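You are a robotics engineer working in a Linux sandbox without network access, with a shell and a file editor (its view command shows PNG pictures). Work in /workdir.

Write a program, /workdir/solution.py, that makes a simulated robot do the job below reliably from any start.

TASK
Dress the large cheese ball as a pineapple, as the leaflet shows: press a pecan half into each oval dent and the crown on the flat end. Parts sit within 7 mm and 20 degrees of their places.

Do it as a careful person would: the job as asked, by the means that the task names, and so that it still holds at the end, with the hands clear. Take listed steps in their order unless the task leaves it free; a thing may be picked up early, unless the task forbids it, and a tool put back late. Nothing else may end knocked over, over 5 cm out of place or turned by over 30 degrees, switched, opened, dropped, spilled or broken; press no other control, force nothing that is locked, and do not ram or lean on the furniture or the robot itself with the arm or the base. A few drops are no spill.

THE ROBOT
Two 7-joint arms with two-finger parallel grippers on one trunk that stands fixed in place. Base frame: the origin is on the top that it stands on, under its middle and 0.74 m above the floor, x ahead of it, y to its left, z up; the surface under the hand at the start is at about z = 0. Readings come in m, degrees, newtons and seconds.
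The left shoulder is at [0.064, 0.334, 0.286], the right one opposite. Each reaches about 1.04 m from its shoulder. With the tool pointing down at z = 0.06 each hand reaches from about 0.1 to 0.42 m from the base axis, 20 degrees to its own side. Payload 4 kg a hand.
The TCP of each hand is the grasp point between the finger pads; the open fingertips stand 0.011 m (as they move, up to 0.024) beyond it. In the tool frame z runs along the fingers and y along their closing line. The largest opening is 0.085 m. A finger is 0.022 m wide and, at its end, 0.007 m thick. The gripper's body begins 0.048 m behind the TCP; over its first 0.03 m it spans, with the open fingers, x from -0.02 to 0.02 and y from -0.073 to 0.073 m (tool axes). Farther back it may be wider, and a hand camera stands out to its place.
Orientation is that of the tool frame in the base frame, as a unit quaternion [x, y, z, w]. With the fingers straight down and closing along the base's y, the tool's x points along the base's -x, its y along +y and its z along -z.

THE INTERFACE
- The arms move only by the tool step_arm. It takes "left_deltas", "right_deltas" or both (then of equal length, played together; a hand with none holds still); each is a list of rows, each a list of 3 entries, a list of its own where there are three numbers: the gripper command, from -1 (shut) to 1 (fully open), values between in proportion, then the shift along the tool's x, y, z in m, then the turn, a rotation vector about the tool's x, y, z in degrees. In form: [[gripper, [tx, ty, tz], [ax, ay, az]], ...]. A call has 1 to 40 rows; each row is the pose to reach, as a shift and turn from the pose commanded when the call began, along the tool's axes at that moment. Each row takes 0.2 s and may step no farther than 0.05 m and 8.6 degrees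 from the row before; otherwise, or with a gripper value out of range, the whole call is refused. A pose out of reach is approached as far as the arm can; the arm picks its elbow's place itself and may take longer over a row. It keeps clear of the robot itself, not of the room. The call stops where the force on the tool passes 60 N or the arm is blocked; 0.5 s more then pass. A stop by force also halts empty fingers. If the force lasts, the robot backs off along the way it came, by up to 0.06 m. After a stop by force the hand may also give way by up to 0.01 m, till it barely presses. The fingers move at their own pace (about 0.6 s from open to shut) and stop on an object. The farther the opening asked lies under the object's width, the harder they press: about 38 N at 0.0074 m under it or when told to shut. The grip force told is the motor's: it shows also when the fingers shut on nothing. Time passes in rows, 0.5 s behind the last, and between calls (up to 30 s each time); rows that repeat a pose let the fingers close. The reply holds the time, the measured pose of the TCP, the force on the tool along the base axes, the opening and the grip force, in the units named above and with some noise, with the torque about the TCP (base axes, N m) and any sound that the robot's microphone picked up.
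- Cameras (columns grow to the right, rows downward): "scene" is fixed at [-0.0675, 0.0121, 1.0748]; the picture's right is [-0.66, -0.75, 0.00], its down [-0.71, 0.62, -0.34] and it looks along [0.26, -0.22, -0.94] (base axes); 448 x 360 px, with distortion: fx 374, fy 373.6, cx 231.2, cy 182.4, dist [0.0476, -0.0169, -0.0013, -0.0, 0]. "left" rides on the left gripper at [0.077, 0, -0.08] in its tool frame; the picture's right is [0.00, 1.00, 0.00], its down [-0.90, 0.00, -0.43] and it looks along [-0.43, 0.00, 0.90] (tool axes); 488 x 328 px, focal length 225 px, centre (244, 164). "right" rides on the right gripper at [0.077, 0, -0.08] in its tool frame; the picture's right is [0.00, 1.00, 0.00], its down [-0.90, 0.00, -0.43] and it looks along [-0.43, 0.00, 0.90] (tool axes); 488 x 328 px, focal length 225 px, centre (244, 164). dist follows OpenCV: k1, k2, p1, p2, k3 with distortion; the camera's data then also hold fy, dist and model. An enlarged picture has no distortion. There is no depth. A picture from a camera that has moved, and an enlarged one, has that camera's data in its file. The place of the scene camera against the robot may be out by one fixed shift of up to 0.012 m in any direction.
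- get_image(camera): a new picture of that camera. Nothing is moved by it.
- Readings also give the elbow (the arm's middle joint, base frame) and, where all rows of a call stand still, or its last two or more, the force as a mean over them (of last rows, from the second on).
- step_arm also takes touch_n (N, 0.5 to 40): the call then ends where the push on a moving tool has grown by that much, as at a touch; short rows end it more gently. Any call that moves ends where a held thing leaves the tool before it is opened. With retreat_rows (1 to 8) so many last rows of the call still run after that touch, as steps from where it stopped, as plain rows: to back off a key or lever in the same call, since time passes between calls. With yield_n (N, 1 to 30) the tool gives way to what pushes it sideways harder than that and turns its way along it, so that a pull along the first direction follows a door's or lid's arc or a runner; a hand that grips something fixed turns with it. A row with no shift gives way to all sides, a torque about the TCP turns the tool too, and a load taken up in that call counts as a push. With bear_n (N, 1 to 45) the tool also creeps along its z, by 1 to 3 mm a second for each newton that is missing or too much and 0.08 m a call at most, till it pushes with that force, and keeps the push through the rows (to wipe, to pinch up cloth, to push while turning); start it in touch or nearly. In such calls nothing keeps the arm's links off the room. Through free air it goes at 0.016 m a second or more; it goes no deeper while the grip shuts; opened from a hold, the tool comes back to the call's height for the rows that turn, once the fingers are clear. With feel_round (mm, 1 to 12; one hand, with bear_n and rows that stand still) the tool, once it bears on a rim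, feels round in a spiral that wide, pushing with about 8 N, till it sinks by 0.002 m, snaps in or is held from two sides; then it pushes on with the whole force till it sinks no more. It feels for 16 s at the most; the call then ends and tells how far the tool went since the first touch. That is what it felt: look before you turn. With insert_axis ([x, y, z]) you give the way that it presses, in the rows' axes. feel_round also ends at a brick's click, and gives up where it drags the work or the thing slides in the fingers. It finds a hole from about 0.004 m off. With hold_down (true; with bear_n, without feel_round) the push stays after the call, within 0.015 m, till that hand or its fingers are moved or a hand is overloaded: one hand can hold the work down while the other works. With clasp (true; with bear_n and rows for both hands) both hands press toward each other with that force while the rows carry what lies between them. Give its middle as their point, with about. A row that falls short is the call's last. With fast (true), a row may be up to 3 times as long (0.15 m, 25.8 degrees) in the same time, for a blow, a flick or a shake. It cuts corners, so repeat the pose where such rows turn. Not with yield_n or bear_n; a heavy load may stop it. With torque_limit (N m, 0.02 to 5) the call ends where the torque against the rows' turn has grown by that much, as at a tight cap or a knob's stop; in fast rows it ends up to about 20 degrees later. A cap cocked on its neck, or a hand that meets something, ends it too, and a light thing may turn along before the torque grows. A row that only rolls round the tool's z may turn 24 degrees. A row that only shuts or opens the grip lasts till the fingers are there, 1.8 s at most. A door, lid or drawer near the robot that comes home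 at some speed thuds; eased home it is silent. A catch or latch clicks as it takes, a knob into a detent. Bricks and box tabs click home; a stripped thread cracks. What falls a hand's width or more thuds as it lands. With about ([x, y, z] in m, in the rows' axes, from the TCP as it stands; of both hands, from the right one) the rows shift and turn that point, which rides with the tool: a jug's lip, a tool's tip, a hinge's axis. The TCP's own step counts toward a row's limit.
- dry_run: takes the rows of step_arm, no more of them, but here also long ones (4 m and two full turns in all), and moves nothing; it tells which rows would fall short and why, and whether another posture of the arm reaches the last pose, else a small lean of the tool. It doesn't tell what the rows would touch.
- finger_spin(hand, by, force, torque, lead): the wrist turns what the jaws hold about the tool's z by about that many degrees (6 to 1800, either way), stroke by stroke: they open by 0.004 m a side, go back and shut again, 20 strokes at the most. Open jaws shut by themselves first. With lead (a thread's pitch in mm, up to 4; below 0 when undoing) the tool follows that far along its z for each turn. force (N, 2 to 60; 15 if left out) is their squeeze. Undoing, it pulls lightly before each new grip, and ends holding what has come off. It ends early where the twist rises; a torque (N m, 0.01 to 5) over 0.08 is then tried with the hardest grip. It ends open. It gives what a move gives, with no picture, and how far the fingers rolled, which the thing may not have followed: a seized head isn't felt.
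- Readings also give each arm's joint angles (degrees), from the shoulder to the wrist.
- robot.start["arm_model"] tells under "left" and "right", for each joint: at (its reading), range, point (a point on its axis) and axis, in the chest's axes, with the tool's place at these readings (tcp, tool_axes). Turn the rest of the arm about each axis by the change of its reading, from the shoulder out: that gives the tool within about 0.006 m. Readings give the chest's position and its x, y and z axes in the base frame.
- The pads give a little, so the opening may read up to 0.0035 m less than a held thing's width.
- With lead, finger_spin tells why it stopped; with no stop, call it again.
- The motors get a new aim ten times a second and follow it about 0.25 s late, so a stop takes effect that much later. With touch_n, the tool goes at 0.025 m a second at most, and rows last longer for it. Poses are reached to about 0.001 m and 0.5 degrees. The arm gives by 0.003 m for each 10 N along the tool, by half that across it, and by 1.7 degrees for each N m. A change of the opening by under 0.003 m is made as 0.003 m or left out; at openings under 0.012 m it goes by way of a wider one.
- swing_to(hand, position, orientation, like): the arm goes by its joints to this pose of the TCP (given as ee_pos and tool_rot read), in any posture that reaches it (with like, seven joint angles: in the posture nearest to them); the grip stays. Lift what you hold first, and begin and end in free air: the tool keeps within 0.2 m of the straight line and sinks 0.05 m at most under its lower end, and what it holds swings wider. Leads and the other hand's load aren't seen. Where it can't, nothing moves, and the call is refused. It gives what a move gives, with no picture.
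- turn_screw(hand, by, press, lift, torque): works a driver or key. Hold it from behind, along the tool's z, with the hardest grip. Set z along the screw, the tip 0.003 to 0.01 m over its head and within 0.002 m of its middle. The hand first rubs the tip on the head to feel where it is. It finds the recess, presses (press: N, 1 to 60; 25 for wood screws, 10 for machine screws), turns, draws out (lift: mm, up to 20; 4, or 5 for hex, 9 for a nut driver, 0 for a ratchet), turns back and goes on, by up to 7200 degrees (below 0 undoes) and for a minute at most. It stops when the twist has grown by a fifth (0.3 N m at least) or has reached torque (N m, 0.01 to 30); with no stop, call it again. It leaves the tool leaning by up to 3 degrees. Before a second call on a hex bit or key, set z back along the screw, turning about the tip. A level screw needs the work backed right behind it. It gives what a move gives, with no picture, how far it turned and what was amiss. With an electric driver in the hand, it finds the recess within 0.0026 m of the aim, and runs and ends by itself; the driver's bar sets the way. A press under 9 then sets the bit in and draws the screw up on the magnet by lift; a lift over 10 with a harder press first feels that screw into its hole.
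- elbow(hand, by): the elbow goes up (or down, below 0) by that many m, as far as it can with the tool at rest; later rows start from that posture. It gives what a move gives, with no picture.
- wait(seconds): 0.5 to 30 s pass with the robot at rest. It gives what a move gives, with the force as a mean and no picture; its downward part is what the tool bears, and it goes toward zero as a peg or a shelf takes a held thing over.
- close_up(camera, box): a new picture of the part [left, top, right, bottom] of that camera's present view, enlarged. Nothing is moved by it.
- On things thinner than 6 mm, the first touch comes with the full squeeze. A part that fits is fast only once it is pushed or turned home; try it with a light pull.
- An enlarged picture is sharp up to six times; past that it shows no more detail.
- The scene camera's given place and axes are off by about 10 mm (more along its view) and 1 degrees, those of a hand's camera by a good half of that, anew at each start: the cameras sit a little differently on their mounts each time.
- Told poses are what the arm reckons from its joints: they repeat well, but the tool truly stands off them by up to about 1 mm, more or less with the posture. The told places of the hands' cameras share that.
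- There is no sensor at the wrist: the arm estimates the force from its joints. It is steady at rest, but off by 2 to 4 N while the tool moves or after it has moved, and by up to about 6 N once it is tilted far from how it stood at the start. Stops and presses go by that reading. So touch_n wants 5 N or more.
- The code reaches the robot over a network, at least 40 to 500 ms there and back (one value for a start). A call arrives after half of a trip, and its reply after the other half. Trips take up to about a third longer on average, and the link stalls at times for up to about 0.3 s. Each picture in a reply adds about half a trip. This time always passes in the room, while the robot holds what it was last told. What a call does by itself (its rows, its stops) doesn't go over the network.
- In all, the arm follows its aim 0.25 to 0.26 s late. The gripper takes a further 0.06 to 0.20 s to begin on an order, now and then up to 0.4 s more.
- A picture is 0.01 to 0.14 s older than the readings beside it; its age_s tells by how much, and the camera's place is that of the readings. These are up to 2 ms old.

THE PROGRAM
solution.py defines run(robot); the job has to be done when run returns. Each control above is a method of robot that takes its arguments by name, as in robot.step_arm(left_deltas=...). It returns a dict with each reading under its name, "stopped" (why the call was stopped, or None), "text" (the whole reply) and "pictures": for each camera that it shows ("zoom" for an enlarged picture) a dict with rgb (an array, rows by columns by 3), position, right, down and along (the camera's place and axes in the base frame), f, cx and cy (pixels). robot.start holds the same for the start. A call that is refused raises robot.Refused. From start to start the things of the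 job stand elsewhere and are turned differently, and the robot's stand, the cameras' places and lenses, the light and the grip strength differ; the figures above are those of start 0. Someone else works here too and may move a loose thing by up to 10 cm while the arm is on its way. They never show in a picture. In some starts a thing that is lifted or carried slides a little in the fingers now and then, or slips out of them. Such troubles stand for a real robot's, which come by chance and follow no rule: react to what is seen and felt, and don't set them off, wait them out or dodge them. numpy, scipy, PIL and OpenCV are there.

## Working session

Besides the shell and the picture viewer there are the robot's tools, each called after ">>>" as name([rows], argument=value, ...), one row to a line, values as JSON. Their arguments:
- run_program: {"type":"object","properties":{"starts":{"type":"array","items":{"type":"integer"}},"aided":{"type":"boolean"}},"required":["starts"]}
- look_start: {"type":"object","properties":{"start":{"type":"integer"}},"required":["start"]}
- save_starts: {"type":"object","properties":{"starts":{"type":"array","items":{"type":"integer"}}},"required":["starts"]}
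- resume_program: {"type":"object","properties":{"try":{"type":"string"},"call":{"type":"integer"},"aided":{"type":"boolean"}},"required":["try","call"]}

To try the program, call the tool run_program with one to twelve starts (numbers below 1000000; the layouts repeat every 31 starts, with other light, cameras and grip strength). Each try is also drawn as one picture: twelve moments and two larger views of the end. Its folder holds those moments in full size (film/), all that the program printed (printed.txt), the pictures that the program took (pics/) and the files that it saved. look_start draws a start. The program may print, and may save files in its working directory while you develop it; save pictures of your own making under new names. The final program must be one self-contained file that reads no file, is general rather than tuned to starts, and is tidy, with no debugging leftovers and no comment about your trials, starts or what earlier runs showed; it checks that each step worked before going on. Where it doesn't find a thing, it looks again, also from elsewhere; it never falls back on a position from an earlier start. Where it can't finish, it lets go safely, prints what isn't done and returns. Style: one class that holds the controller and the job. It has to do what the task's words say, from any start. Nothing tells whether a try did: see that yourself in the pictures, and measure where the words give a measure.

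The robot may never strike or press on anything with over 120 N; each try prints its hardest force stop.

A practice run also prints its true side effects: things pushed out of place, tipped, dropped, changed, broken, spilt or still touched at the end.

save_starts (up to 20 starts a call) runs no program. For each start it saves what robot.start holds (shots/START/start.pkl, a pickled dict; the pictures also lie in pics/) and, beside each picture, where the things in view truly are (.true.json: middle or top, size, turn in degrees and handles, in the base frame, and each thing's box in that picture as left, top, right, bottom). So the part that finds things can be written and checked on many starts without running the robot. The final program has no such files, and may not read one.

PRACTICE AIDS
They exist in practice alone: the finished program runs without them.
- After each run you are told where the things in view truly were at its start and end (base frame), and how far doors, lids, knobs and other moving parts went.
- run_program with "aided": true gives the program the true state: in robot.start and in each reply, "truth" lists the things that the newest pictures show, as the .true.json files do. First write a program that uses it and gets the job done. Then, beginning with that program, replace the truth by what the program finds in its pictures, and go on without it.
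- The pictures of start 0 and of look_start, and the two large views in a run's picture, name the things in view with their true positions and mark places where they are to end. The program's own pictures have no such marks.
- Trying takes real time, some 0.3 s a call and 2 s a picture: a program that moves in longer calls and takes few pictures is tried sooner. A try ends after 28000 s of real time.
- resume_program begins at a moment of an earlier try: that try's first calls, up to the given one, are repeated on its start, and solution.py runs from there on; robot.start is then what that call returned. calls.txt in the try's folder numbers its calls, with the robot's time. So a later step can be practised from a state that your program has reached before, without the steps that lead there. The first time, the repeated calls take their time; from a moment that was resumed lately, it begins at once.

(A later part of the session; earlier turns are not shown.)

```bash
cd /workdir; cat src/50_job.py src/90_run.py
```

```text
    # ------------------------------------------------------------------ the pecans

    def seating_plan(self, hand, index):
        """A plan to hold a pecan into a dent; the fingers lean off its normal only where the arm needs that."""
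        place, axes = self.pecan_place(index)
        if index in STEEP:  # a little downhill, so that the upper finger keeps off the next row
            place = place - np.copysign(0.0015, axes[2, 1]) * axes[:, 1]
        leans = [(cost, self.turn("xy", lean)) for cost, *lean in LEANS]
        plans = []
        for cost, leaning in [(0, self.held["grip"]["leaning"])] if self.held else leans:
            if any(plan["awkward"] < cost for plan in plans):
                break
            for grip in self.plain_grips(leaning):
                tool = self.placed((place, axes), grip["pose"])
                above = self.backed(tool, 0.018)
                plan = self.plan(hand, [(self.backed(tool, 0.028)[0] + 0.026 * UP, tool[1]), above, tool], 0.022)
                if plan:
                    awkward = cost + 150 * max(0, 0.016 - plan["gap"])
                    plans.append(dict(plan, leaning=leaning, awkward=awkward, cost=plan["cost"] + 2 * awkward))
        return self.cheapest(plans)

    def seating_plans(self, index):
        """The plans of the hands that are about equally fit for this dent."""
        plans = [plan for plan in (self.seating_plan(hand, index) for hand in self.hands) if plan]
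        if not plans:
            raise Setback("the dent is out of reach")
        return [plan for plan in plans if plan["awkward"] < min(other["awkward"] for other in plans) + 0.7]

    def seating_grips(self, plans, gaps=(0.006,)):
        return [dict(grip, hand=plan["hand"], later=3 * plan["awkward"])
                for plan in plans for grip in self.plain_grips(plan["leaning"], gaps)]

    def choose_pecan(self, index, hands):
        """The loose pecan to try next: fallen ones first, and last those beside the platter, which both hands reach."""
        def order(pecan):
            if self.to_platter_rim(pecan) < 0:
                off = [np.linalg.norm(pecan - self.pecan_place(dent)[0]) for dent in range(len(DENTS))]
                waiting = min(off) < 0.008 and np.argmin(off) != index
                return self.tries_at(pecan) + (2 if waiting else -2)
            reaching = [hand for hand in hands if np.linalg.norm(pecan - self.chain[hand]["point"][1]) < 0.7]
            return (self.tries_at(pecan) + 0.7 * (not reaching) + 0.15 * (self.active not in reaching)
                    - 0.5 * np.linalg.norm(pecan - self.platter[0]))

        def fewest_tries():
            return min(map(self.tries_at, self.pecans), default=4)

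        patience = 2 if len(self.pecans) + len(self.filled) >= len(DENTS) else 0
        while fewest_tries() > patience and self.look_further():
            pass
        if fewest_tries() in (4, 9):
            self.ground[:] = UNSEEN
            while fewest_tries() > 2 and self.look_further(0.28):
                pass
        if not self.pecans:
            raise Setback("no loose pecan is seen")
        return min(self.pecans, key=order)

    def shift_pecan(self, pecan, plans):
        """Turn a pecan over, or lay it flat where it can be taken for one of these seating plans."""
        pose = pecan["pose"]
        upside_down = pose[1][2, 2] < 0
        if abs(pose[1][2, 1]) > 0.85:
            plan = self.taking_plan(pecan, self.edge_grips(pose))
        else:
            plan = upside_down and pecan["flat"] and self.taking_plan(pecan, self.flipping_grips())
        side = FLIP if upside_down and not plan else np.eye(3)
        plan = plan or self.taking_plan(pecan, self.shifting_grips(pose))
        if not plan:
            if self.to_crown(pose[0] + 0.05 * UP) < 0.1 and not self.crowned:
                return self.shift_crown(self.measure_crown(), self.crowning_ways())
            raise Setback("no grip fits the pecan")
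        self.take(plan, pecan)
        grips = self.flipping_grips() if side is FLIP else self.seating_grips(plans)
        self.put_down(lambda spot: self.taking_plan({"solid": PECAN, "pose": self.placed(spot, (0.0045 * UP, side))},
                                                    grips))

    def pecan_place(self, index):
        return self.backed(self.on_ball(DENTS[index]), -0.0045)

    def is_seated(self, pose, index):
        """Whether a pecan at this pose lies well within what is allowed."""
        place, axes = self.pecan_place(index)
        turned = min(self.twist(pose[1], axes @ self.turn("z", yaw)) for yaw in (0, 180))
        return np.linalg.norm(pose[0] - place) < 0.0052 and turned < 13

    def press_home(self, plan, index, pecan):
        """From hovering, press on the pecan in a dent with the shut fingertips, and check that it stays.

        One that stays in a steep dent sticks already.
        """
        hand, (hover, _, (_, axes)) = plan["hand"], plan["poses"]
        if index not in STEEP:
            normal = self.on_ball(DENTS[index])[1][:, 2]
            top = pecan[0] + 0.0045 * normal - self.tip_reach(0) * axes[:, 2], axes
            self.set_opening(hand, 0)
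            felt = self.press(hand, top, normal, np.arange(0.005, -0.0061, -0.001), 5, 0.0035)
            self.withdraw(hand, hover)
            self.set_opening(hand, 0.03)
            if not felt or not self.pecan_in(hand, index):
                raise Setback("the pecan did not stay in its dent")
        self.filled.add(index)
        self.forget_pecan(pecan[0])

    def pecan_in(self, hand, index):
        """The pose of the pecan that the hand's camera sees well seated in a dent, dome up, or None."""
        dent, place = self.on_ball(DENTS[index]), self.pecan_place(index)
        sighting = self.sight(self.photo(hand, place[0], 0.028), PECAN, place[0], 0.012)
        if not sighting or not sighting["grooved"]:
            return None
        pose, misfit = self.fit_solid(PECAN, [sighting], place, dent, True)
        return pose if misfit < 0.9 and self.is_seated(pose, index) else None

    def hover_at_ball(self, planner):
        """Go to the first pose of a plan; if the platter has moved, measure it and plan anew. Gives the plan."""
        for again in (False, True):
            plan = planner()
            if not plan:
                raise Setback("that place on the ball is out of reach")
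            self.go(plan)
            if again or self.platter_stands(self.photo(plan["hand"])):
                return plan
            self.locate_platter()

    def pecan_between_fingers(self, hand, index):
        """Where the pecan at a dent shows, in the dent's frame."""
        place, axes = self.pecan_place(index)
        sighting = self.sight(self.photo(hand, place, 0.028), PECAN, place, 0.012)
        if not sighting:
            raise Setback("no pecan shows between the fingers")
        eye, ray = (sighting["eye"] - place) @ axes, sighting["ray"] @ axes
        return eye - ray * eye[2] / ray[2]

    def lay_in(self, hand, index, tool, force):
        """Press the held pecan into its dent and open the fingers a little; tells whether it stays there.

        If it does not stick it slides onto the lower finger; then it is gripped again.
        """
        axes, held = self.on_ball(DENTS[index])[1], self.held
        self.press(hand, tool, axes[:, 2], PECAN_STEPS, force, 0.0008 + 0.0003 * force)
        touching, before = self.pose(hand)[0], self.pecan_between_fingers(hand, index)
        self.held = None
        self.glide(hand, opening=self.state[hand + "_grip_width"] + 0.004, rest=8, within=0.012)
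        along, across, _ = self.pecan_between_fingers(hand, index) - before
        if index in STEEP and 0.0004 < -across * np.sign(axes[2, 1]) < 0.0009:  # it may lean on the lower finger
            self.glide(hand, (self.aim[hand][0] + np.copysign(0.001, across) * axes[:, 1], tool[1]), rest=4,
                       within=0.012)
            along, across, _ = self.pecan_between_fingers(hand, index) - before
        if abs(across) < 0.0009 and abs(along) < 0.002:
            return True
        self.glide(hand, (touching + along * axes[:, 0] - 0.0003 * axes[:, 2], tool[1]), rest=2, within=0.012)
        self.grasp(hand, held["grip"])
        self.held = held
        self.glide(hand, (tool[0] + PECAN_STEPS[0] * axes[:, 2], tool[1]), step=0.003, rest=0, within=0.012)
        return False

    def seat_pecan(self, index):
        """Lay the held pecan into its dent, let go and press it home."""
        hand = self.held["hand"]
        plan = self.hover_at_ball(lambda: self.seating_plan(hand, index))
        hover, above, tool = plan["poses"]
        self.glide(hand, above, rest=0, within=0.012)
        if not any(self.lay_in(hand, index, tool, force) for force in (2.5, 2.5, 2, 3.5) * 2):
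            raise Setback("the pecan does not stick")
        self.glide(hand, self.backed(self.aim[hand], 0.009), step=0.003, rest=0, within=0.012)
        self.withdraw(hand, above, hover)
        pecan = self.pecan_in(hand, index)
        if not pecan:
            raise Setback("the pecan does not lie well in its dent")
        self.press_home(plan, index, pecan)

    def fill_dent(self, index):
        """One try to fill a dent; it may end with a pecan only brought into a better place."""
        if self.holds(PECAN):
            return self.seat_pecan(index)
        plans = self.seating_plans(index)
        self.tried.append(self.choose_pecan(index, [plan["hand"] for plan in plans]))
        pecan = self.inspect(PECAN, self.tried[-1])
        place = self.tried[-1] = pecan["pose"][0]
        if any(self.is_seated(pecan["pose"], other) for other in self.filled):
            return self.forget_pecan(place)
        if self.is_seated(pecan["pose"], index):
            plan = self.cheapest(plans)
            self.go(plan)
            return self.press_home(plan, index, pecan["pose"])
        ready = pecan["flat"] and pecan["pose"][1][2, 2] > 0
        plan = ready and self.taking_plan(pecan, self.seating_grips(plans, (0.006, 0.0035, 0.002)))
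        if plan:
            self.take(plan, pecan, for_ball=True)
            self.seat_pecan(index)
        elif not ready or self.tries_at(place) > 1 or all(map(self.tries_at, self.pecans)):
            self.shift_pecan(pecan, plans)

    def firm_up(self, index):
        """Press a seated pecan once more, since the fingers may have loosened it while laying its neighbours."""
        self.holds(None)
        hand = min(self.seating_plans(index), key=lambda plan: plan["cost"] + 3 * (plan["hand"] != self.active))["hand"]
        self.set_opening(hand, 0.03)
        plan = self.hover_at_ball(lambda: self.seating_plan(hand, index))
        pecan = self.pecan_in(hand, index)
        self.filled.discard(index)
        if not pecan:
            raise Setback("a pecan has left its place")
        self.press_home(plan, index, pecan)

    def look_over(self):
        """Look at the seated pecans from both sides and from above, and go to those that seem out of place."""
        self.holds(None)
        doubtful = set(self.filled)
        for side in (1, 0, -1):
            place, axes = self.on_ball((-45, 30 * side, 50, 0, -25 * side))
            hand = self.look_at(place, 0.2, self.hands, normal=axes[:, 2], lean=24)
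            doubtful -= {index for index in doubtful
                         if hand and np.sign(DENTS[index][1]) == side and self.pecan_in(hand, index)}
        for index in sorted(doubtful):
            self.attempt(self.firm_up, index)
        return not doubtful

    # ------------------------------------------------------------------ the crown

    def crowning_plan(self, hand, slant, roll):
        """A plan to hold the crown onto the flat end in this grip, and to draw the open fingers back."""
        seat, plans = self.on_ball(SEAT), []
        normal = seat[1][:, 2]
        for side in (180, 165, 195, 150, 210, 130, 230):
            tool = _, axes = self.placed(self.backed(seat, -0.059), self.crown_grip(roll, slant, side))
            before = tool[0] + 0.015 * normal, axes
            poses = [(before[0] + 0.02 * normal + 0.03 * UP, axes), before, tool, before, self.backed(before, 0.065)]
            plan = self.over_platter(self.finger_room(tool, 2 * TUFT_RADIUS, 0.008)) and self.plan(hand, poses, 0.07)
            if plan:
                plans.append(dict(plan, cost=plan["cost"] + abs(side - 180) / 50))
        return self.cheapest(plans)

    def crowning_ways(self):
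        """What crowning costs for each hand, slant and roll in which it can be done."""
        plans = {way: self.crowning_plan(*way) for way in product(self.hands, SLANTS, (0, 180))}
        return {way: 0.5 * plan["cost"] for way, plan in plans.items() if plan}

    def crown_taking_plan(self, crown, ways):
        return self.taking_plan(crown, [dict(grip, hand=hand, later=ways[hand, slant, roll])
                                        for grip in self.crown_grips(crown["pose"]) for hand, slant, roll in ways
                                        if (slant, roll) == (grip["slant"], grip["roll"])])

    def shift_crown(self, crown, ways):
        """Bring the crown to a free spot from which it can be taken to the ball in one of these ways."""
        plan = self.taking_plan(crown, self.crown_grips(crown["pose"]))
        if not plan:
            raise Setback("no grip fits the crown")
        self.take(plan, crown)
        resting = (0.06 * UP, np.eye(3)) if plan["grip"]["slant"] <= 60 else (TUFT_RADIUS * UP, crown["pose"][1])
        self.put_down(lambda spot: all(np.linalg.norm(spot[0] - pecan) > 0.12 for pecan in self.pecans)
                      and self.crown_taking_plan({"solid": CROWN, "pose": self.placed(spot, resting)}, ways))

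    def measure_crown(self):
        """Inspect the crown, after a search if its place is not known."""
        for distance in (0.42, 0.34):
            if self.crown is None:
                self.note_crown(self.photo("scene"))
            while self.crown is None and self.look_further(distance):
                pass
            if self.crown:
                crown = self.inspect(CROWN, self.crown[0])
                self.crown = crown["pose"]
                return crown
            self.ground[:] = UNSEEN
        raise Setback("the crown is not seen")

    def crown_error(self):
        """How far the crown is from the middle of the flat end; infinite unless it stands on that."""
        seat = self.on_ball(SEAT)
        offset = (self.backed(self.crown, 0.03)[0] - seat[0]) @ seat[1]
        on_seat = abs(offset[2] - 0.029) < 0.008 and self.angle(self.crown[1][:, 2], seat[1][:, 2]) < 9
        return np.linalg.norm(offset[:2]) if on_seat else np.inf

    def press_crown(self):
        """Press the held crown onto the flat end, and keep pushing while the fingers open."""
        hand, grip = self.held["hand"], self.held["grip"]
        _, before, tool, _, clear = self.hover_at_ball(
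            lambda: self.crowning_plan(hand, grip["slant"], grip["roll"]))["poses"]
        seat = self.on_ball(SEAT)
        normal = seat[1][:, 2]
        self.touched = True
        self.glide(hand, before)
        self.press(hand, tool, normal, CROWN_STEPS, 3)
        self.held, self.crown = None, (seat[0] + 0.059 * normal, seat[1])
        further = self.aim[hand][0] - 0.001 * normal, tool[1]
        self.glide(hand, further, opening=0.07, step=0.001, rest=3, within=0.012)
        self.glide(hand, before, step=0.003, within=0.012)
        self.withdraw(hand, clear)

    def put_on_crown(self, tries):
        """One try to put the crown on; it counts once the crown is seen to stay there."""
        if self.holds(CROWN):
            return self.press_crown()
        crown, allowed = self.measure_crown(), min(0.004 + 0.0003 * tries, 0.006)
        if self.crown_error() < 0.015:
            self.locate_platter()
            self.crown = crown["pose"]
        if self.crown_error() <= allowed:
            self.crowned = True
            return
        ways = self.crowning_ways()
        plan = self.crown_taking_plan(crown, ways)
        if plan:
            self.take(plan, crown, for_ball=True)
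            self.press_crown()
        else:
            self.shift_crown(crown, ways)

    # ------------------------------------------------------------------ the job

    def has_time(self):
        return self.state["t"] < self.deadline

    def get_bearings(self):
        views = [self.as_view(camera, picture) for camera, picture in self.robot.start["pictures"].items()]
        self.find_leaflet(views)
        self.find_platter(views)
        for view in views:
            if view["camera"] in HANDS:
                self.take_note(view)
            self.note_crown(view)
        while self.crown is None and self.look_further(0.42):
            pass

    def recover(self):
        """After a setback: get clear of the work and, if the hand was at the platter, look that over."""
        hand = self.active
        pose = self.aim[hand] = self.pose(hand)
        if self.to_low_things(self.backed(pose, -0.02)[0]) < 0.025:
            if not self.held and self.is_holding(hand):
                self.set_opening(hand, min(self.state[hand + "_grip_width"] + 0.007, FULL_OPENING))
            self.withdraw(hand, *self.way_to(pose)[1::-1])
        if self.calibrated and self.to_platter_rim(pose[0]) < 0.04 and self.has_time():
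            self.locate_platter()

    def attempt(self, step, *arguments):
        """Run a step and give its result; after a setback, make ready for the next one."""
        for action in (lambda: step(*arguments), self.recover, self.recover, self.recover):
            try:
                return action()
            except (Setback, ValueError, self.robot.Refused) as setback:
                print(f"Setback: {setback}.")

    def fill_dents(self):
        for index in range(len(DENTS)):
            for _ in range(15):
                if index not in self.filled and self.has_time():
                    self.attempt(self.fill_dent, index)

    def firm_all(self):
        for index in sorted(self.filled):
            self.attempt(self.firm_up, index)

    def crown_ball(self):
        """Put the crown on; tells whether it was on already, so that nothing has been touched."""
        self.crowned, self.deadline = False, self.state["t"] + TIME_FOR_CROWN
        self.touched = False
        for tries in range(20):
            if not self.crowned and self.has_time():
                self.attempt(self.put_on_crown, tries)
        self.deadline = self.state["t"] + TIME_FOR_REPAIRS
        return not self.touched

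    def finish(self):
        """Empty the hand, take it away and tell what is not done."""
        for _ in range(3):
            self.attempt(self.holds, None)
        self.attempt(self.park, self.active)
        empty = [index + 1 for index in range(len(DENTS)) if index not in self.filled]
        if empty:
            print(f"Not done: no pecan sits in dents {empty}.")
        if not self.crowned:
            print("Not done: the crown does not sit on the flat end.")

    def dress(self):
        self.get_bearings()
        for _ in range(3):
            if not self.calibrated or len(self.hands) < 2:
                self.attempt(self.calibrate)
        self.fill_dents()
        self.firm_all()
        for _ in range(7):
            self.fill_dents()
            if not self.crown_ball():
                self.firm_all()
            elif self.attempt(self.look_over) and self.crowned and len(self.filled) == len(DENTS):
                break
            if self.state["t"] > TIME_FOR_JOB:
                break
        self.finish()


def run(robot):
    PineappleDresser(robot).dress()
```

```bash
cd /workdir; sed -n 120,190p src/10_motion.py; cat src/20_views.py
```

```text
        swivel = np.radians(np.arange(-88, 89, 11))[:, None]
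        elbow = shoulder + along * line + np.sqrt(0.421 ** 2 - along ** 2) * (
            np.cos(swivel) * np.cross(side, line) + np.sin(swivel) * side)
        upper, fore = self.unit(elbow - shoulder), self.unit(wrist - elbow)
        upper, fore = np.tile(upper, (2, 1)), np.tile(fore, (2, 1))
        fingers = np.broadcast_to(pose[1][:, 2], upper.shape)
        q = np.zeros((len(upper), 7))
        links = (np.broadcast_to(UP, upper.shape), upper, fore, fingers)
        for k, sign in enumerate((np.repeat([[1], [-1]], len(swivel), 0), 1, 1)):
            axes = self.forward(hand, q)[3]
            q[:, 2 * k] = self.angle_about(axes[:, 2 * k + 1], sign * np.cross(links[k], links[k + 1]), axes[:, 2 * k])
            axes = self.forward(hand, q)[3]
            q[:, 2 * k + 1] = self.angle_about(links[k], links[k + 1], axes[:, 2 * k + 1])
        _, tool, _, axes = self.forward(hand, q)
        q[:, 6] = self.angle_about(tool[:, :, 0], np.broadcast_to(pose[1][:, 0], upper.shape), axes[:, 6])
        return q

    @staticmethod
    def angle_about(a, b, axis):
        """Radians that turn a onto b about the axis, row by row."""
        flat = (a * b).sum(1) - (a * axis).sum(1) * (b * axis).sum(1)
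        return np.arctan2((np.cross(a, b) * axis).sum(1), flat)

    def joint_room(self, hand, q):
        """Degrees to the nearest joint limit or, roughly, to a singular posture."""
        limits, (tcp, _, points, axes) = self.chain[hand]["limits"], self.forward(hand, q)
        jac = np.concatenate([np.cross(axes, tcp[:, None] - points), 0.3 * axes], 2)
        weakest = np.sqrt(np.abs(np.linalg.eigvalsh(jac.transpose(0, 2, 1) @ jac)[:, 0]))
        return np.minimum(np.degrees(np.minimum(q - limits[:, 0], limits[:, 1] - q)).min(-1), 400 * (weakest - 0.035))

    # ------------------------------------------------------------------ clearance

    def body(self, hand, q, opening):
        """The arm as spheres: 8 for the fingers and their load, then hand, wrist, forearm, elbow and upper arm."""
        tcp, tool, points, axes = self.forward(hand, q)
        half, tip = opening / 2, self.tip_reach(opening)
        fingers = [[0, s * y, z, r] for y, z, r in ((half + 0.002, tip - 0.011, 0.012),
                                                    (half + 0.008, tip - 0.036, 0.015),
                                                    (half + 0.018, tip - 0.062, 0.022)) for s in (1, -1)]
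        load = [[0, 0, tip - 0.005, 0.005]] * 2
        if self.held and self.held["hand"] == hand and self.held["solid"] is CROWN:
            load = [[0, 0, 0, 0.035], [*(-0.045 * self.held["grip"]["pose"][1][2]), 0.02]]
        local = np.r_[fingers, load, HAND_SPHERES]
        centres = [tcp[:, None] + local[:, :3] @ tool.transpose(0, 2, 1)]
        radii = list(local[:, 3])
        for joint, inner, width, count, radius in ((5, 3, 0.018, 5, 0.044), (3, 1, 0.030, 7, 0.050)):
            centres.append(points[:, joint, None] + np.array([[width], [-width]]) * axes[:, joint, None])
            share = np.arange(1, count + 1)[:, None] / (count + 1)
            centres.append(points[:, joint, None] + share * (points[:, inner] - points[:, joint])[:, None])
            radii += [radius] * (count + 2)
        return np.concatenate(centres, 1), np.array(radii)

    def to_leaflet(self, points):
        """A lower bound of the distance to the leaflet with its stand."""
        back, across, height = np.moveaxis((points - self.leaflet[0]) @ self.leaflet[1], -1, 0)
        face = height * np.sin(LEAFLET_LEAN) - back * np.cos(LEAFLET_LEAN)
        slope = height * np.cos(LEAFLET_LEAN) + back * np.sin(LEAFLET_LEAN)
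        beyond = np.where(face > 0, slope - LEAFLET_LENGTH, height - LEAFLET_LENGTH * np.cos(LEAFLET_LEAN))
        gaps = np.stack([face, beyond, np.abs(across) - LEAFLET_WIDTH / 2])
        return np.linalg.norm(np.maximum(gaps, 0), axis=0) + np.minimum(gaps.max(0), 0)

    def to_platter_rim(self, points):
        """Roughly the distance in plan to the platter's outline, negative inside."""
        local = ((points - self.platter[0]) @ self.platter[1])[..., :2]
        scale = (np.abs(local / PLATTER_RADII) ** 2.4).sum(-1) ** (1 / 2.4) + 1e-9
        return np.linalg.norm(local, axis=-1) * (1 - 1 / scale)

    def to_ball(self, points, swell=0.0):
        """Roughly the distance to the ball, made larger all round by swell."""
        radii = BALL_RADII + swell
        local = ((points - self.platter[0]) @ self.platter[1] - BALL_CENTRE) / radii

    # ------------------------------------------------------------------ pictures

    def as_view(self, camera, picture):
        """A picture with its camera's data, its tints against the table's wood, and what each pixel shows."""
        log = np.log(cv2.GaussianBlur(picture["rgb"].astype(np.float32), (0, 0), 0.8) + 4)
        red, blue, light = log[..., 0] - log[..., 1], log[..., 2] - log[..., 1], log[..., 1]
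        if camera not in self.wood:
            wooden = (red - blue > 0.42) & (red > 0.12) & (light > 3.3)
            self.wood[camera] = np.median(red[wooden]), np.median(blue[wooden])
        red, blue = red - self.wood[camera][0], blue - self.wood[camera][1]
        rules = {GREEN: (red < -0.34) & (blue < 0.17) | (red + 0.25 * blue < -0.21) & (blue < 0),
                 BLUE: (red < -0.33) & (blue > 0.25),
                 NUT: red > np.interp(blue, (-0.2, 0, 0.2), (0.19, 0.13, -0.03)), ELSE: light < 3.2,
                 WHITE: (red < -0.11) & (blue > 0.19), CHEESE: (red < -0.085) & (red > -0.26),
                 WOOD: (red > -0.085) & (np.abs(blue) < 0.2)}
        kinds = np.select(list(rules.values()), list(rules), ELSE).astype(np.uint8)
        axes = Rotation.from_matrix(np.c_[picture["right"], picture["down"], picture["along"]]).as_matrix()
        return {"camera": camera, "position": np.array(picture["position"]), "axes": axes,
                "focal": np.array([picture["f"], picture.get("fy") or picture["f"]]),
                "centre": np.array([picture["cx"], picture["cy"]]) - 0.5, "lens": np.array(picture.get("dist", ())),
                "red": red, "blue": blue, "light": light, "kinds": kinds}

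    def eye(self, view, error=None):
        """The pose of a view's camera, corrected for the error of its mount."""
        error = self.mount_error[view["camera"]] if error is None else error
        return view["position"] + view["axes"] @ error[:3], view["axes"] @ Rotation.from_rotvec(error[3:]).as_matrix()

    def project(self, view, points, error=None):
        position, axes = self.eye(view, error)
        local = (points - position) @ axes
        flat = np.clip(local[..., :2] / np.maximum(local[..., 2:], 1e-4), -2, 2)
        if view["lens"].any():
            squared = np.minimum((flat ** 2).sum(-1, keepdims=True), 2.0)
            flat = flat * (1 + squared * (view["lens"][0] + squared * view["lens"][1]))
        return flat * view["focal"] + view["centre"]

    def rays(self, view, pixels):
        flat = ideal = (np.asarray(pixels, float) - view["centre"]) / view["focal"]
        for _ in range(4 if view["lens"].any() else 0):
            squared = (ideal ** 2).sum(-1, keepdims=True)
            ideal = flat / (1 + squared * (view["lens"][0] + squared * view["lens"][1]))
        return self.unit(np.concatenate([ideal, np.ones_like(ideal[..., :1])], -1) @ self.eye(view)[1].T)

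    def on_level(self, view, pixels, height):
        """Where the rays through the pixels meet the level plane at this height."""
        position, rays = self.eye(view)[0], self.rays(view, pixels)
        return position + rays * (height - position[2]) / np.minimum(rays[..., 2:], -1e-3)

    def sample(self, view, image, points):
        """The image's values at the points' pixels; zero outside the picture."""
        pixels = np.rint(self.project(view, points)).astype(int)
        u, v = pixels[..., 0], pixels[..., 1]
        inside = (u >= 0) & (v >= 0) & (u < image.shape[1]) & (v < image.shape[0])
        values = image[np.where(inside, v, 0), np.where(inside, u, 0)]
        values[~inside] = 0
        return values

    def photo(self, camera, point=None, radius=None):
        """A whole picture, or an enlarged one of what lies within radius of the point."""
        if point is None:
            return self.as_view(camera, self.robot.get_image(camera=camera)["pictures"][camera])
        first, (position, axes) = self.robot.start["pictures"][camera], self.pose(camera)
        frame = {"camera": camera, "position": position + axes @ CAMERA_AT, "axes": axes @ CAMERA_AXES,
                 "focal": first["f"], "centre": np.array([first["cx"], first["cy"]]), "lens": np.zeros(0)}
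        size = np.array(first["rgb"].shape[1::-1], float)
        depth = max((point - frame["position"]) @ frame["axes"][:, 2], 0.05)
        half = size / size[1] * np.clip(first["f"] * radius / depth, size[1] / 12, size[1] / 2.2)
        middle = np.clip(self.project(frame, point), half, size - half)
        reply = self.robot.close_up(camera=camera, box=np.r_[middle - half, middle + half].tolist())
        return self.as_view(camera, reply["pictures"]["zoom"])

    def sight_gap(self, eye, points):
        """How closely the lines of sight from the eye to the points pass fixtures, ball and crown."""
        line = points[..., None, :] + np.linspace(0.04, 1, 25)[:, None] * (eye - points)[..., None, :]
        crown = self.to_crown(line) + np.where(self.to_crown(points) < -0.01, 1, 0.008)[..., None]
        return np.min([self.to_fixtures(line), self.to_ball(line, -0.004), crown,
                       *(self.to_column(hand, line) for hand in HANDS)], 0).min(-1)

    def in_sight(self, view, points):
        """Which of the points a hand's present view shows from near enough, with nothing before them."""
        eye, other = self.eye(view)[0], OTHER[view["camera"]]
        centres, radii = self.body(other, self.joints(other), self.opening[other])
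        passing = np.linalg.norm(np.cross(self.unit(points - eye)[:, None], centres[0] - eye), axis=-1)
        kinds = self.sample(view, view["kinds"], points)
        fingers = np.isin(kinds, (WHITE, CHEESE)) & (self.project(view, points)[:, 1] > view["centre"][1])
        return ((kinds > ELSE) & ~fingers & (np.linalg.norm(points - eye, axis=1) < 0.55)
                & (passing > radii).all(1) & (self.sight_gap(eye, points) > 0))

    def look_at(self, point, distance, hands, earlier=(), apart=35, turned=0, normal=UP, lean=40):
        """Aim a hand's camera at the point, from up to lean degrees off the normal; gives the hand, or None.

        The line of sight lies apart degrees from those of the earlier tool axes, and the tool is turned from them.
        """
        base = self.upright(normal)
        aimed = DOWN @ self.turn("y", AIM_OFF_FINGERS)
        sight = self.turn("y", -AIM_OFF_FINGERS)[:, 2]
        options = []
        for tilt in np.linspace(0, lean, 3):
            for leaning in base @ np.array(self.leanings(tilt, 12)):
                eye = point + distance * leaning[:, 2]
                if self.sight_gap(eye, point) < 0.002:
                    continue
                for roll in range(0, 360, 30):
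                    axes = leaning @ self.turn("z", roll) @ aimed
                    if all(self.angle(axes @ sight, other @ sight) >= apart
                           and self.twist(axes, other) >= turned for other in earlier):
                        for hand in hands:
                            effort = self.twist(axes, self.aim[hand][1]) + 60 * (hand != self.active)
                            options.append((effort + (0.5 if earlier else 2) * tilt, hand,
                                            (eye - axes @ CAMERA_AT, axes), 0.02 * tilt * (not earlier)))
        plans = []
        for _, hand, pose, penalty in sorted(options, key=lambda option: option[0]):
            plan = self.plan(hand, [pose])
            if plan and plan["gap"] > 0.015:
                plans.append(dict(plan, cost=plan["cost"] + penalty + 1.5 * (hand != self.active)))
            if len(plans) == 12:
                break
        for plan in sorted(plans, key=lambda plan: plan["cost"])[:3]:
            try:
                self.go(plan)
                return plan["hand"]
            except Setback as setback:
                print(setback)
        return None
```

```bash
cd /workdir; cat src/25_scene.py src/28_table.py
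```

```text
    # ------------------------------------------------------------------ the leaflet and the platter

    @staticmethod
    def oval(radii, count, power=2.0):
        """Points round an oval in the xy plane."""
        turn = np.linspace(0, 2 * np.pi, count, endpoint=False)
        circle = np.c_[np.cos(turn), np.sin(turn)]
        return np.c_[np.sign(circle) * np.abs(circle) ** (2 / power) * radii, np.zeros(count)]

    def leaflet_pattern(self):
        """Points in the leaflet's frame, each with what it should show."""
        sheet = np.array([[0, 1, 0], [np.sin(LEAFLET_LEAN), 0, np.cos(LEAFLET_LEAN)], [0, 0, 0]])
        pattern = []
        for across, up, *radii, slant in LEAFLET_DRAWINGS:
            for share, shift, count, kind in ((0.3, 0.17, 4, CHEESE), (0.88, 0, 10, BLUE), (1.18, 0, 10, WHITE)):
                ring = self.oval(share * np.array(radii), count) + [shift * radii[0], 0, 0]
                pattern += [(point, kind) for point in (ring @ self.turn("z", slant).T + [across, up, 0]) @ sheet]
        for across in np.linspace(-1, 1, 9) * (LEAFLET_WIDTH / 2 - 0.005):
            pattern += [(np.array([across, up, 0]) @ sheet, WHITE) for up in (0.005, 0.115)]
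            pattern += [(np.array([-0.008, across, 0]), WOOD)]
        pattern += [(np.array([0, side * (LEAFLET_WIDTH / 2 + 0.008), 0]), WOOD) for side in (1, -1)]
        return pattern

    def platter_outline(self, margin, count):
        return self.oval(PLATTER_RADII + margin, count, 2.4) + [0.002, 0, 0.013]

    def platter_pattern(self):
        """Points in the platter's frame, each with what it should show."""
        pattern = [(point, WOOD if margin > 0 else BLUE) for margin in (-0.008, -0.003, 0.003, 0.009)
                   for point in self.platter_outline(margin, 26)]
        pattern += [(np.array([x, y, 0.008]), BLUE) for x in (0.09, 0.12) for y in (-0.04, 0, 0.04)]
        for index, dent in enumerate(DENTS):
            height, kind = (0.005, NUT) if index in self.filled else (0, CHEESE)
            points = [[-0.009, 0, height], [0.009, 0, height]] @ self.turn("yx", dent[3:]).T
            pattern += [(point + np.array(dent[:3]) / 1000, kind) for point in points]
        return pattern

    def search(self, score, around, spread, count):
        """The row of numbers within spread of around that scores best, by a narrowing random search."""
        rows = around + spread * self.random.uniform(-1, 1, (count, len(spread)))
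        jitter = np.multiply(spread, 2 / count ** (1 / len(spread)))
        for keep in np.geomspace(count / 120 + 20, 15, 9).astype(int):
            scores = np.concatenate([score(part) for part in np.array_split(rows, len(rows) // 3000 + 1)])
            best, jitter = rows[np.argsort(-scores)[:keep]], 0.68 * jitter
            rows = np.r_[best, np.repeat(best, 12, 0) + jitter * self.random.normal(size=(12 * keep, len(spread)))]
        return best[0]

    @staticmethod
    def set_out(points, places):
        """The points, once for each place: a row of x, y, z and degrees about the vertical."""
        turns = Rotation.from_rotvec(np.radians(places[:, 3:]) * UP).as_matrix()
        return points @ turns.transpose(0, 2, 1) + places[:, None, :3]

    def match(self, views, pattern, around, spread, count):
        """The pose on the table, within spread of (x, y, degrees), at which the pattern fits the views best.

        Also gives the share of the pattern's points in view that fit. White tells little: so are wall and robot.
        """
        points, wanted = np.array([p for p, _ in pattern]), np.array([kind for _, kind in pattern])
        worth = np.where(np.eye(8), [0, 0, 0.7, 0.3, 1.5, 1.5, 1.5, 1], [0, 0, -0.7, -0.15, -0.5, -0.5, -0.3, -0.3])

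        def seen(places):
            world = self.set_out(points, np.insert(places, 2, 0, 1))
            return np.array([self.sample(view, view["kinds"], world) for view in views])

        best = self.search(lambda places: worth[wanted, seen(places)].sum((0, 2)), around, spread, count)
        kinds = seen(best[None])
        share = (kinds == wanted).sum() / max((kinds > ELSE).sum(), len(points) / 2)
        return (best * [1, 1, 0], self.turn("z", best[2])), share

    def place_of(self, pose):
        return np.array([pose[0][0], pose[0][1], self.heading(pose[1][:, 0])])

    def find_leaflet(self, views):
        """The leaflet and the wall behind it are all that can be in the arms' way high up."""
        for _ in range(4):
            self.leaflet, share = self.match(views, self.leaflet_pattern(), [0.45, 0, 0], [0.45, 0.65, 110], 100000)
            if share > 0.6:
                return
            views = [self.photo(camera) for camera in self.mount_error]
        print("The leaflet is not seen clearly.")

    def find_platter(self, views):
        self.platter = self.match(views, self.platter_pattern(), [0.35, 0, 0], [0.35, 0.55, 180], 80000)[0]

    def platter_stands(self, view):
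        """Whether a whole view shows the platter's outline where it is thought to be."""
        inner, outer, foot = (self.sample(view, view["kinds"], (self.platter_outline(margin, 90) * [1, 1, height])
                                          @ self.platter[1].T + self.platter[0])
                              for margin, height in ((-0.006, 1), (0.006, 1), (0.006, 0)))
        amiss = (inner == WOOD) | (outer == BLUE) & (foot == BLUE)
        return amiss.sum() < 5 and ((inner == BLUE) & ((outer == WOOD) | (foot == WOOD))).sum() > 8

    def match_platter(self, view, reach):
        """Move the platter to where this view shows it, up to reach away; tells whether it was seen."""
        if self.calibrated and self.platter_stands(view):
            return True
        pose, share = self.match([view], self.platter_pattern(), self.place_of(self.platter),
                                 [reach, reach, min(180, 700 * reach)], int(2e5 * reach))
        if share > 0.55:
            self.platter = pose
        return share > 0.55

    def trace_rims(self, view):
        """Find the thin dark rims of the empty dents, and the outlines of seated pecans, in an enlarged view.

        Gives points on the rims in the platter's frame, their pixels and the rims' normals in the picture.
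        """
        eye, rims = self.eye(view)[0], []
        for index, dent in enumerate(DENTS):
            middle, axes = self.on_ball(dent)
            if self.unit(eye - middle) @ axes[:, 2] > 0.5:
                rim = self.oval(PECAN[0], 24) + 0.0045 * UP if index in self.filled else self.oval(DENT_RADII, 24)
                rims.append(rim @ self.turn("yx", dent[3:]).T + np.array(dent[:3]) / 1000)
        if not rims:
            return np.empty((0, 3)), np.empty((0, 2)), np.empty((0, 2))
        rims = np.array(rims)
        per_mm = self.scale(view, self.on_ball(BALL_TOP)[0])
        shade = view["light"] + view["blue"]
        dark = cv2.GaussianBlur(shade, (0, 0), 1.5 * per_mm) - cv2.GaussianBlur(shade, (0, 0), 0.3 * per_mm)
        cheese = cv2.morphologyEx((view["kinds"] == CHEESE).astype(np.uint8), cv2.MORPH_CLOSE, self.disc(2 * per_mm))
        dark[cv2.erode(cheese, self.disc(1.8 * per_mm)) == 0] = 0
        if self.filled:
            nuts = cv2.GaussianBlur(self.nut_mask(view, per_mm).astype(np.float32), (0, 0), 0.6 * per_mm)
            dark += 0.24 * nuts * (1 - nuts)
        wide = cv2.GaussianBlur(np.clip(dark, 0, 0.06), (0, 0), 0.8 * per_mm)
        few = rims[:, ::2].reshape(-1, 3)
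        place = self.search(lambda places: self.sample(view, wide, self.set_out(few, places)).sum(1),
                            np.insert(self.place_of(self.platter), 2, 0),
                            [0.009, 0.009, 0.001 if self.calibrated else 0.012, 5], 4000)
        pixels = self.project(view, self.set_out(rims.reshape(-1, 3), place[None])[0]).reshape(len(rims), -1, 2)
        normals = self.unit(np.roll(pixels, -1, 1) - np.roll(pixels, 1, 1))[..., ::-1] * [1, -1]
        steps = np.linspace(-1.6, 1.6, 41) * per_mm
        across = pixels[..., None, :] + normals[..., None, :] * steps[:, None]
        depth = map_coordinates(dark, [across[..., 1], across[..., 0]], order=1)
        found = (depth.max(-1) > 0.015) & (np.abs(depth.argmax(-1) - 20) < 19)
        found &= (found.mean(1) > 0.45)[:, None]
        return rims[found], (pixels + normals * steps[depth.argmax(-1)][..., None])[found], normals[found]

    def fit_rims(self, traced, hands=()):
        """Fit the platter's pose, and the mounts of these hands' cameras, to pairs of a view and its traced rims.

        Each view may also be a little out of place, as the arm is. Gives the median misfit in pixels.
        """
        count = 3 + 6 * len(hands)
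        first = np.r_[self.place_of(self.platter), np.zeros(count - 3 + 3 * len(traced))]
        leeway = np.r_[0.05, 0.05, 10, np.tile([0.004] * 3 + [0.006] * 3, len(hands)), [0.0007] * 3 * len(traced)]

        def mounts(x):
            return self.mount_error | dict(zip(hands, x[3:count].reshape(-1, 6)))

        def misfit(x):
            place, errors, parts = np.insert(x[:3], 2, 0)[None], mounts(x), []
            for (view, (points, pixels, normals)), shift in zip(traced, x[count:].reshape(-1, 3)):
                shown = self.project(view, self.set_out(points, place)[0] + shift, errors[view["camera"]])
                parts.append(((shown - pixels) * normals).sum(1))
            return np.concatenate(parts)

        x = least_squares(lambda x: np.r_[misfit(x) / 1.5, (x - first) / leeway], first, x_scale=leeway,
                          loss="soft_l1", f_scale=1.5).x
        self.platter, self.mount_error = (np.r_[x[:2], 0], self.turn("z", x[2])), mounts(x)
        return np.median(np.abs(misfit(x)))

    def study_ball(self, hand, count):
        """Enlarged views of the ball from well different sides, each with its traced rims; and the whole views."""
        traced, whole, earlier, turned = [], [], [], 0 if self.calibrated else 70
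        for _ in range(count + 3):
            if len(traced) == count or not self.look_at(self.on_ball(BALL_TOP)[0], 0.2, [hand], earlier, 35, turned):
                break
            earlier.append(self.aim[hand][1])
            whole.append(self.photo(hand))
            if self.match_platter(whole[-1], 0.02 if traced else 0.12):
                self.take_note(whole[-1])
                view = self.photo(hand, self.on_ball(BALL_TOP)[0], 0.075)
                rims = self.trace_rims(view)
                if len(rims[0]) >= 40:
                    traced.append((view, rims))
        return traced, whole

    def calibrate(self):
        """The dents show at once where the platter stands and how each hand's camera sits on its mount."""
        self.calibrated = False
        traced, whole = (right + left for right, left in zip(self.study_ball("right", 4), self.study_ball("left", 4)))
        hands = [hand for hand in HANDS if sum(view["camera"] == hand for view, _ in traced) >= 2]
        if not hands:
            self.find_platter([self.photo(camera) for camera in self.mount_error])
            raise Setback("the ball's dents are not seen")
        traced = [pair for pair in traced if pair[0]["camera"] in hands]
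        self.fit_rims(traced, hands)
        self.hands, self.calibrated = hands, True
        misfit = self.fit_rims([(view, self.trace_rims(view)) for view, _ in traced], hands)
        if misfit > 1.5 or np.abs(list(self.mount_error.values())).max() > 0.045:
            self.mount_error, self.calibrated = {camera: np.zeros(6) for camera in self.mount_error}, False
            raise Setback("the views of the ball's dents do not agree")
        leaflet, share = self.match(whole, self.leaflet_pattern(), self.place_of(self.leaflet), [0.03, 0.03, 4], 4000)
        if share > 0.7:
            self.leaflet = leaflet

    def locate_platter(self):
        """Measure the platter's pose anew, but keep the old one where the two agree."""
        before, traced = self.platter, []
        for hand in sorted(self.hands, key=lambda hand: hand != self.active):
            if len(traced) < 2 and (hand == self.active or not self.held):
                traced += self.study_ball(hand, 3)[0]
        if len(traced) < 2 or self.fit_rims(traced) > 2.5:
            return
        ends = np.array([[-0.11, 0, 0], [0.06, 0, 0]])
        shift = ends @ (self.platter[1] - before[1]).T + self.platter[0] - before[0]
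        if np.linalg.norm(shift, axis=1).max() < 0.0025:
            self.platter = before

    # ------------------------------------------------------------------ keeping track of the table

    def on_table(self, points, margin=0.0):
        plan = ((points - self.leaflet[0]) @ self.leaflet[1])[..., :2]
        return ((plan > TABLE[0] + margin) & (plan < TABLE[1] - margin)).all(-1)

    def spot(self, view, kind, height, least, most):
        """Where the patches of this kind and size (in square mm) lie, about this high over the table or the ball."""
        (eye, axes), mask = self.eye(view), (view["kinds"] == kind).astype(np.uint8)
        count, labels = cv2.connectedComponents(mask)
        inwards = cv2.GaussianBlur(cv2.distanceTransform(mask, cv2.DIST_L2, 5), (0, 0), 1)
        found = []
        for label in np.flatnonzero(np.bincount(labels.ravel(), mask.ravel(), count) >= 12):
            patch = labels == label
            thickness = inwards[patch].max()
            middle = np.argwhere(patch & (inwards > 0.75 * thickness)).mean(0)[::-1]
            line = np.linspace(eye, self.on_level(view, middle, height), 200)
            point = line[np.argmax(np.r_[self.to_ball(line[:-1], 0.006) < 0, True])]
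            per_mm = self.scale(view, point)
            area = patch.sum() / per_mm ** 2 * (self.unit(point - eye) @ axes[:, 2])
            if (least < area < most and thickness > 3 * per_mm and self.on_table(point, -0.08)
                    and self.to_leaflet(line).min() > 0 and self.to_leaflet(point) > height / 3):
                found.append(point)
        return found

    def crown_shows(self, view):
        """The share of green where the middle of the crown's tuft should show."""
        core = self.crown[0] + self.oval(0.012, 12) @ view["axes"].T
        return (self.sample(view, view["kinds"], core) == GREEN).mean()

    def note_crown(self, view):
        for point in self.spot(view, GREEN, 0.045, 900, 6000):
            if self.crown is None or self.to_crown(point) > 0:
                self.crown = np.r_[point[:2], 0.06], np.eye(3)

    def take_note(self, view):
        """Bring the map up to date from a hand's whole view; if the hand is empty, also the crown and the pecans."""
        kinds = self.sample(view, view["kinds"], GRID)
        seen = self.on_table(GRID, -0.08) & (kinds == WOOD if self.held else kinds > ELSE)
        seen[seen] = self.in_sight(view, GRID[seen])
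        kinds[(kinds == CHEESE) & (self.to_platter_rim(GRID) > 0)] = WOOD  # wood with a sheen on it
        self.ground[seen] = kinds[seen]
        self.bare = CELL * distance_transform_edt(self.ground == WOOD)
        if self.held:
            return
        if self.crown and not self.crown_shows(view) and self.in_sight(view, self.crown[0][None])[0]:
            self.crown = None
        self.note_crown(view)
        eye = self.eye(view)[0]
        seated = [self.pecan_place(index)[0] for index in self.filled]
        found = [point for point in self.spot(view, NUT, 0.008, 130, 2000) if np.linalg.norm(point - eye) < 0.6
                 and all(np.linalg.norm(np.cross(self.unit(point - eye), pecan - eye)) > 0.012 for pecan in seated)]
        self.pecans = found + [old for old in self.pecans if not self.in_sight(view, old[None])[0]
                               and all(np.linalg.norm(old - new) > 0.025 for new in found)]

    def forget_pecan(self, place):
        self.pecans = [pecan for pecan in self.pecans if np.linalg.norm(pecan - place) > 0.014]

    def map_ground(self, point, radius, kind):
        self.ground[np.linalg.norm((GRID - point)[..., :2], axis=-1) < radius] = kind
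        self.bare = CELL * distance_transform_edt(self.ground == WOOD)

    def look_further(self, distance=0.36):
        """Look at the most likely part of the table that is not yet seen; tells whether there was one."""
        unseen = (self.ground == UNSEEN) & self.on_table(GRID, -0.02) & (self.to_ball(GRID + 0.012 * UP) > 0.01)
        unseen &= np.min([self.to_fixtures(GRID), *(self.to_column(hand, GRID) for hand in HANDS)], 0) > 0.01
        unseen &= np.linalg.norm(GRID - self.platter[0], axis=-1) < 0.75
        if not unseen.any() or not self.has_time():
            return False
        middle = self.platter[0] if self.dropped is None else self.dropped
        likely = unseen * np.exp(-np.linalg.norm(GRID - middle, axis=-1) / 0.2)
        point = GRID[np.unravel_index((gaussian_filter(likely, 6) * unseen).argmax(), unseen.shape)]
        hand = self.look_at(point, distance, self.hands)
        if hand:
            self.take_note(self.photo(hand))
        self.ground[(self.ground == UNSEEN) & (np.linalg.norm(GRID - point, axis=-1) < 0.07)] = ELSE
        return True

    def tries_at(self, point):
        return sum(np.linalg.norm(point - place) < 0.018 for place in self.tried)

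    def bare_spots(self, room):
        """Places well inside the table with this much bare wood all round, the nearest to the platter first."""
        spots = GRID[::4, ::4][self.bare[::4, ::4] >= room]
        open_room = np.min([self.to_fixtures(spots), *(self.to_column(hand, spots) for hand in HANDS)], 0)
        spots = spots[self.on_table(spots, 0.14) & (open_room > room + 0.03)]
        return sorted(spots, key=lambda spot: np.linalg.norm(spot - self.platter[0]) + 0.2 * self.tries_at(spot))
```

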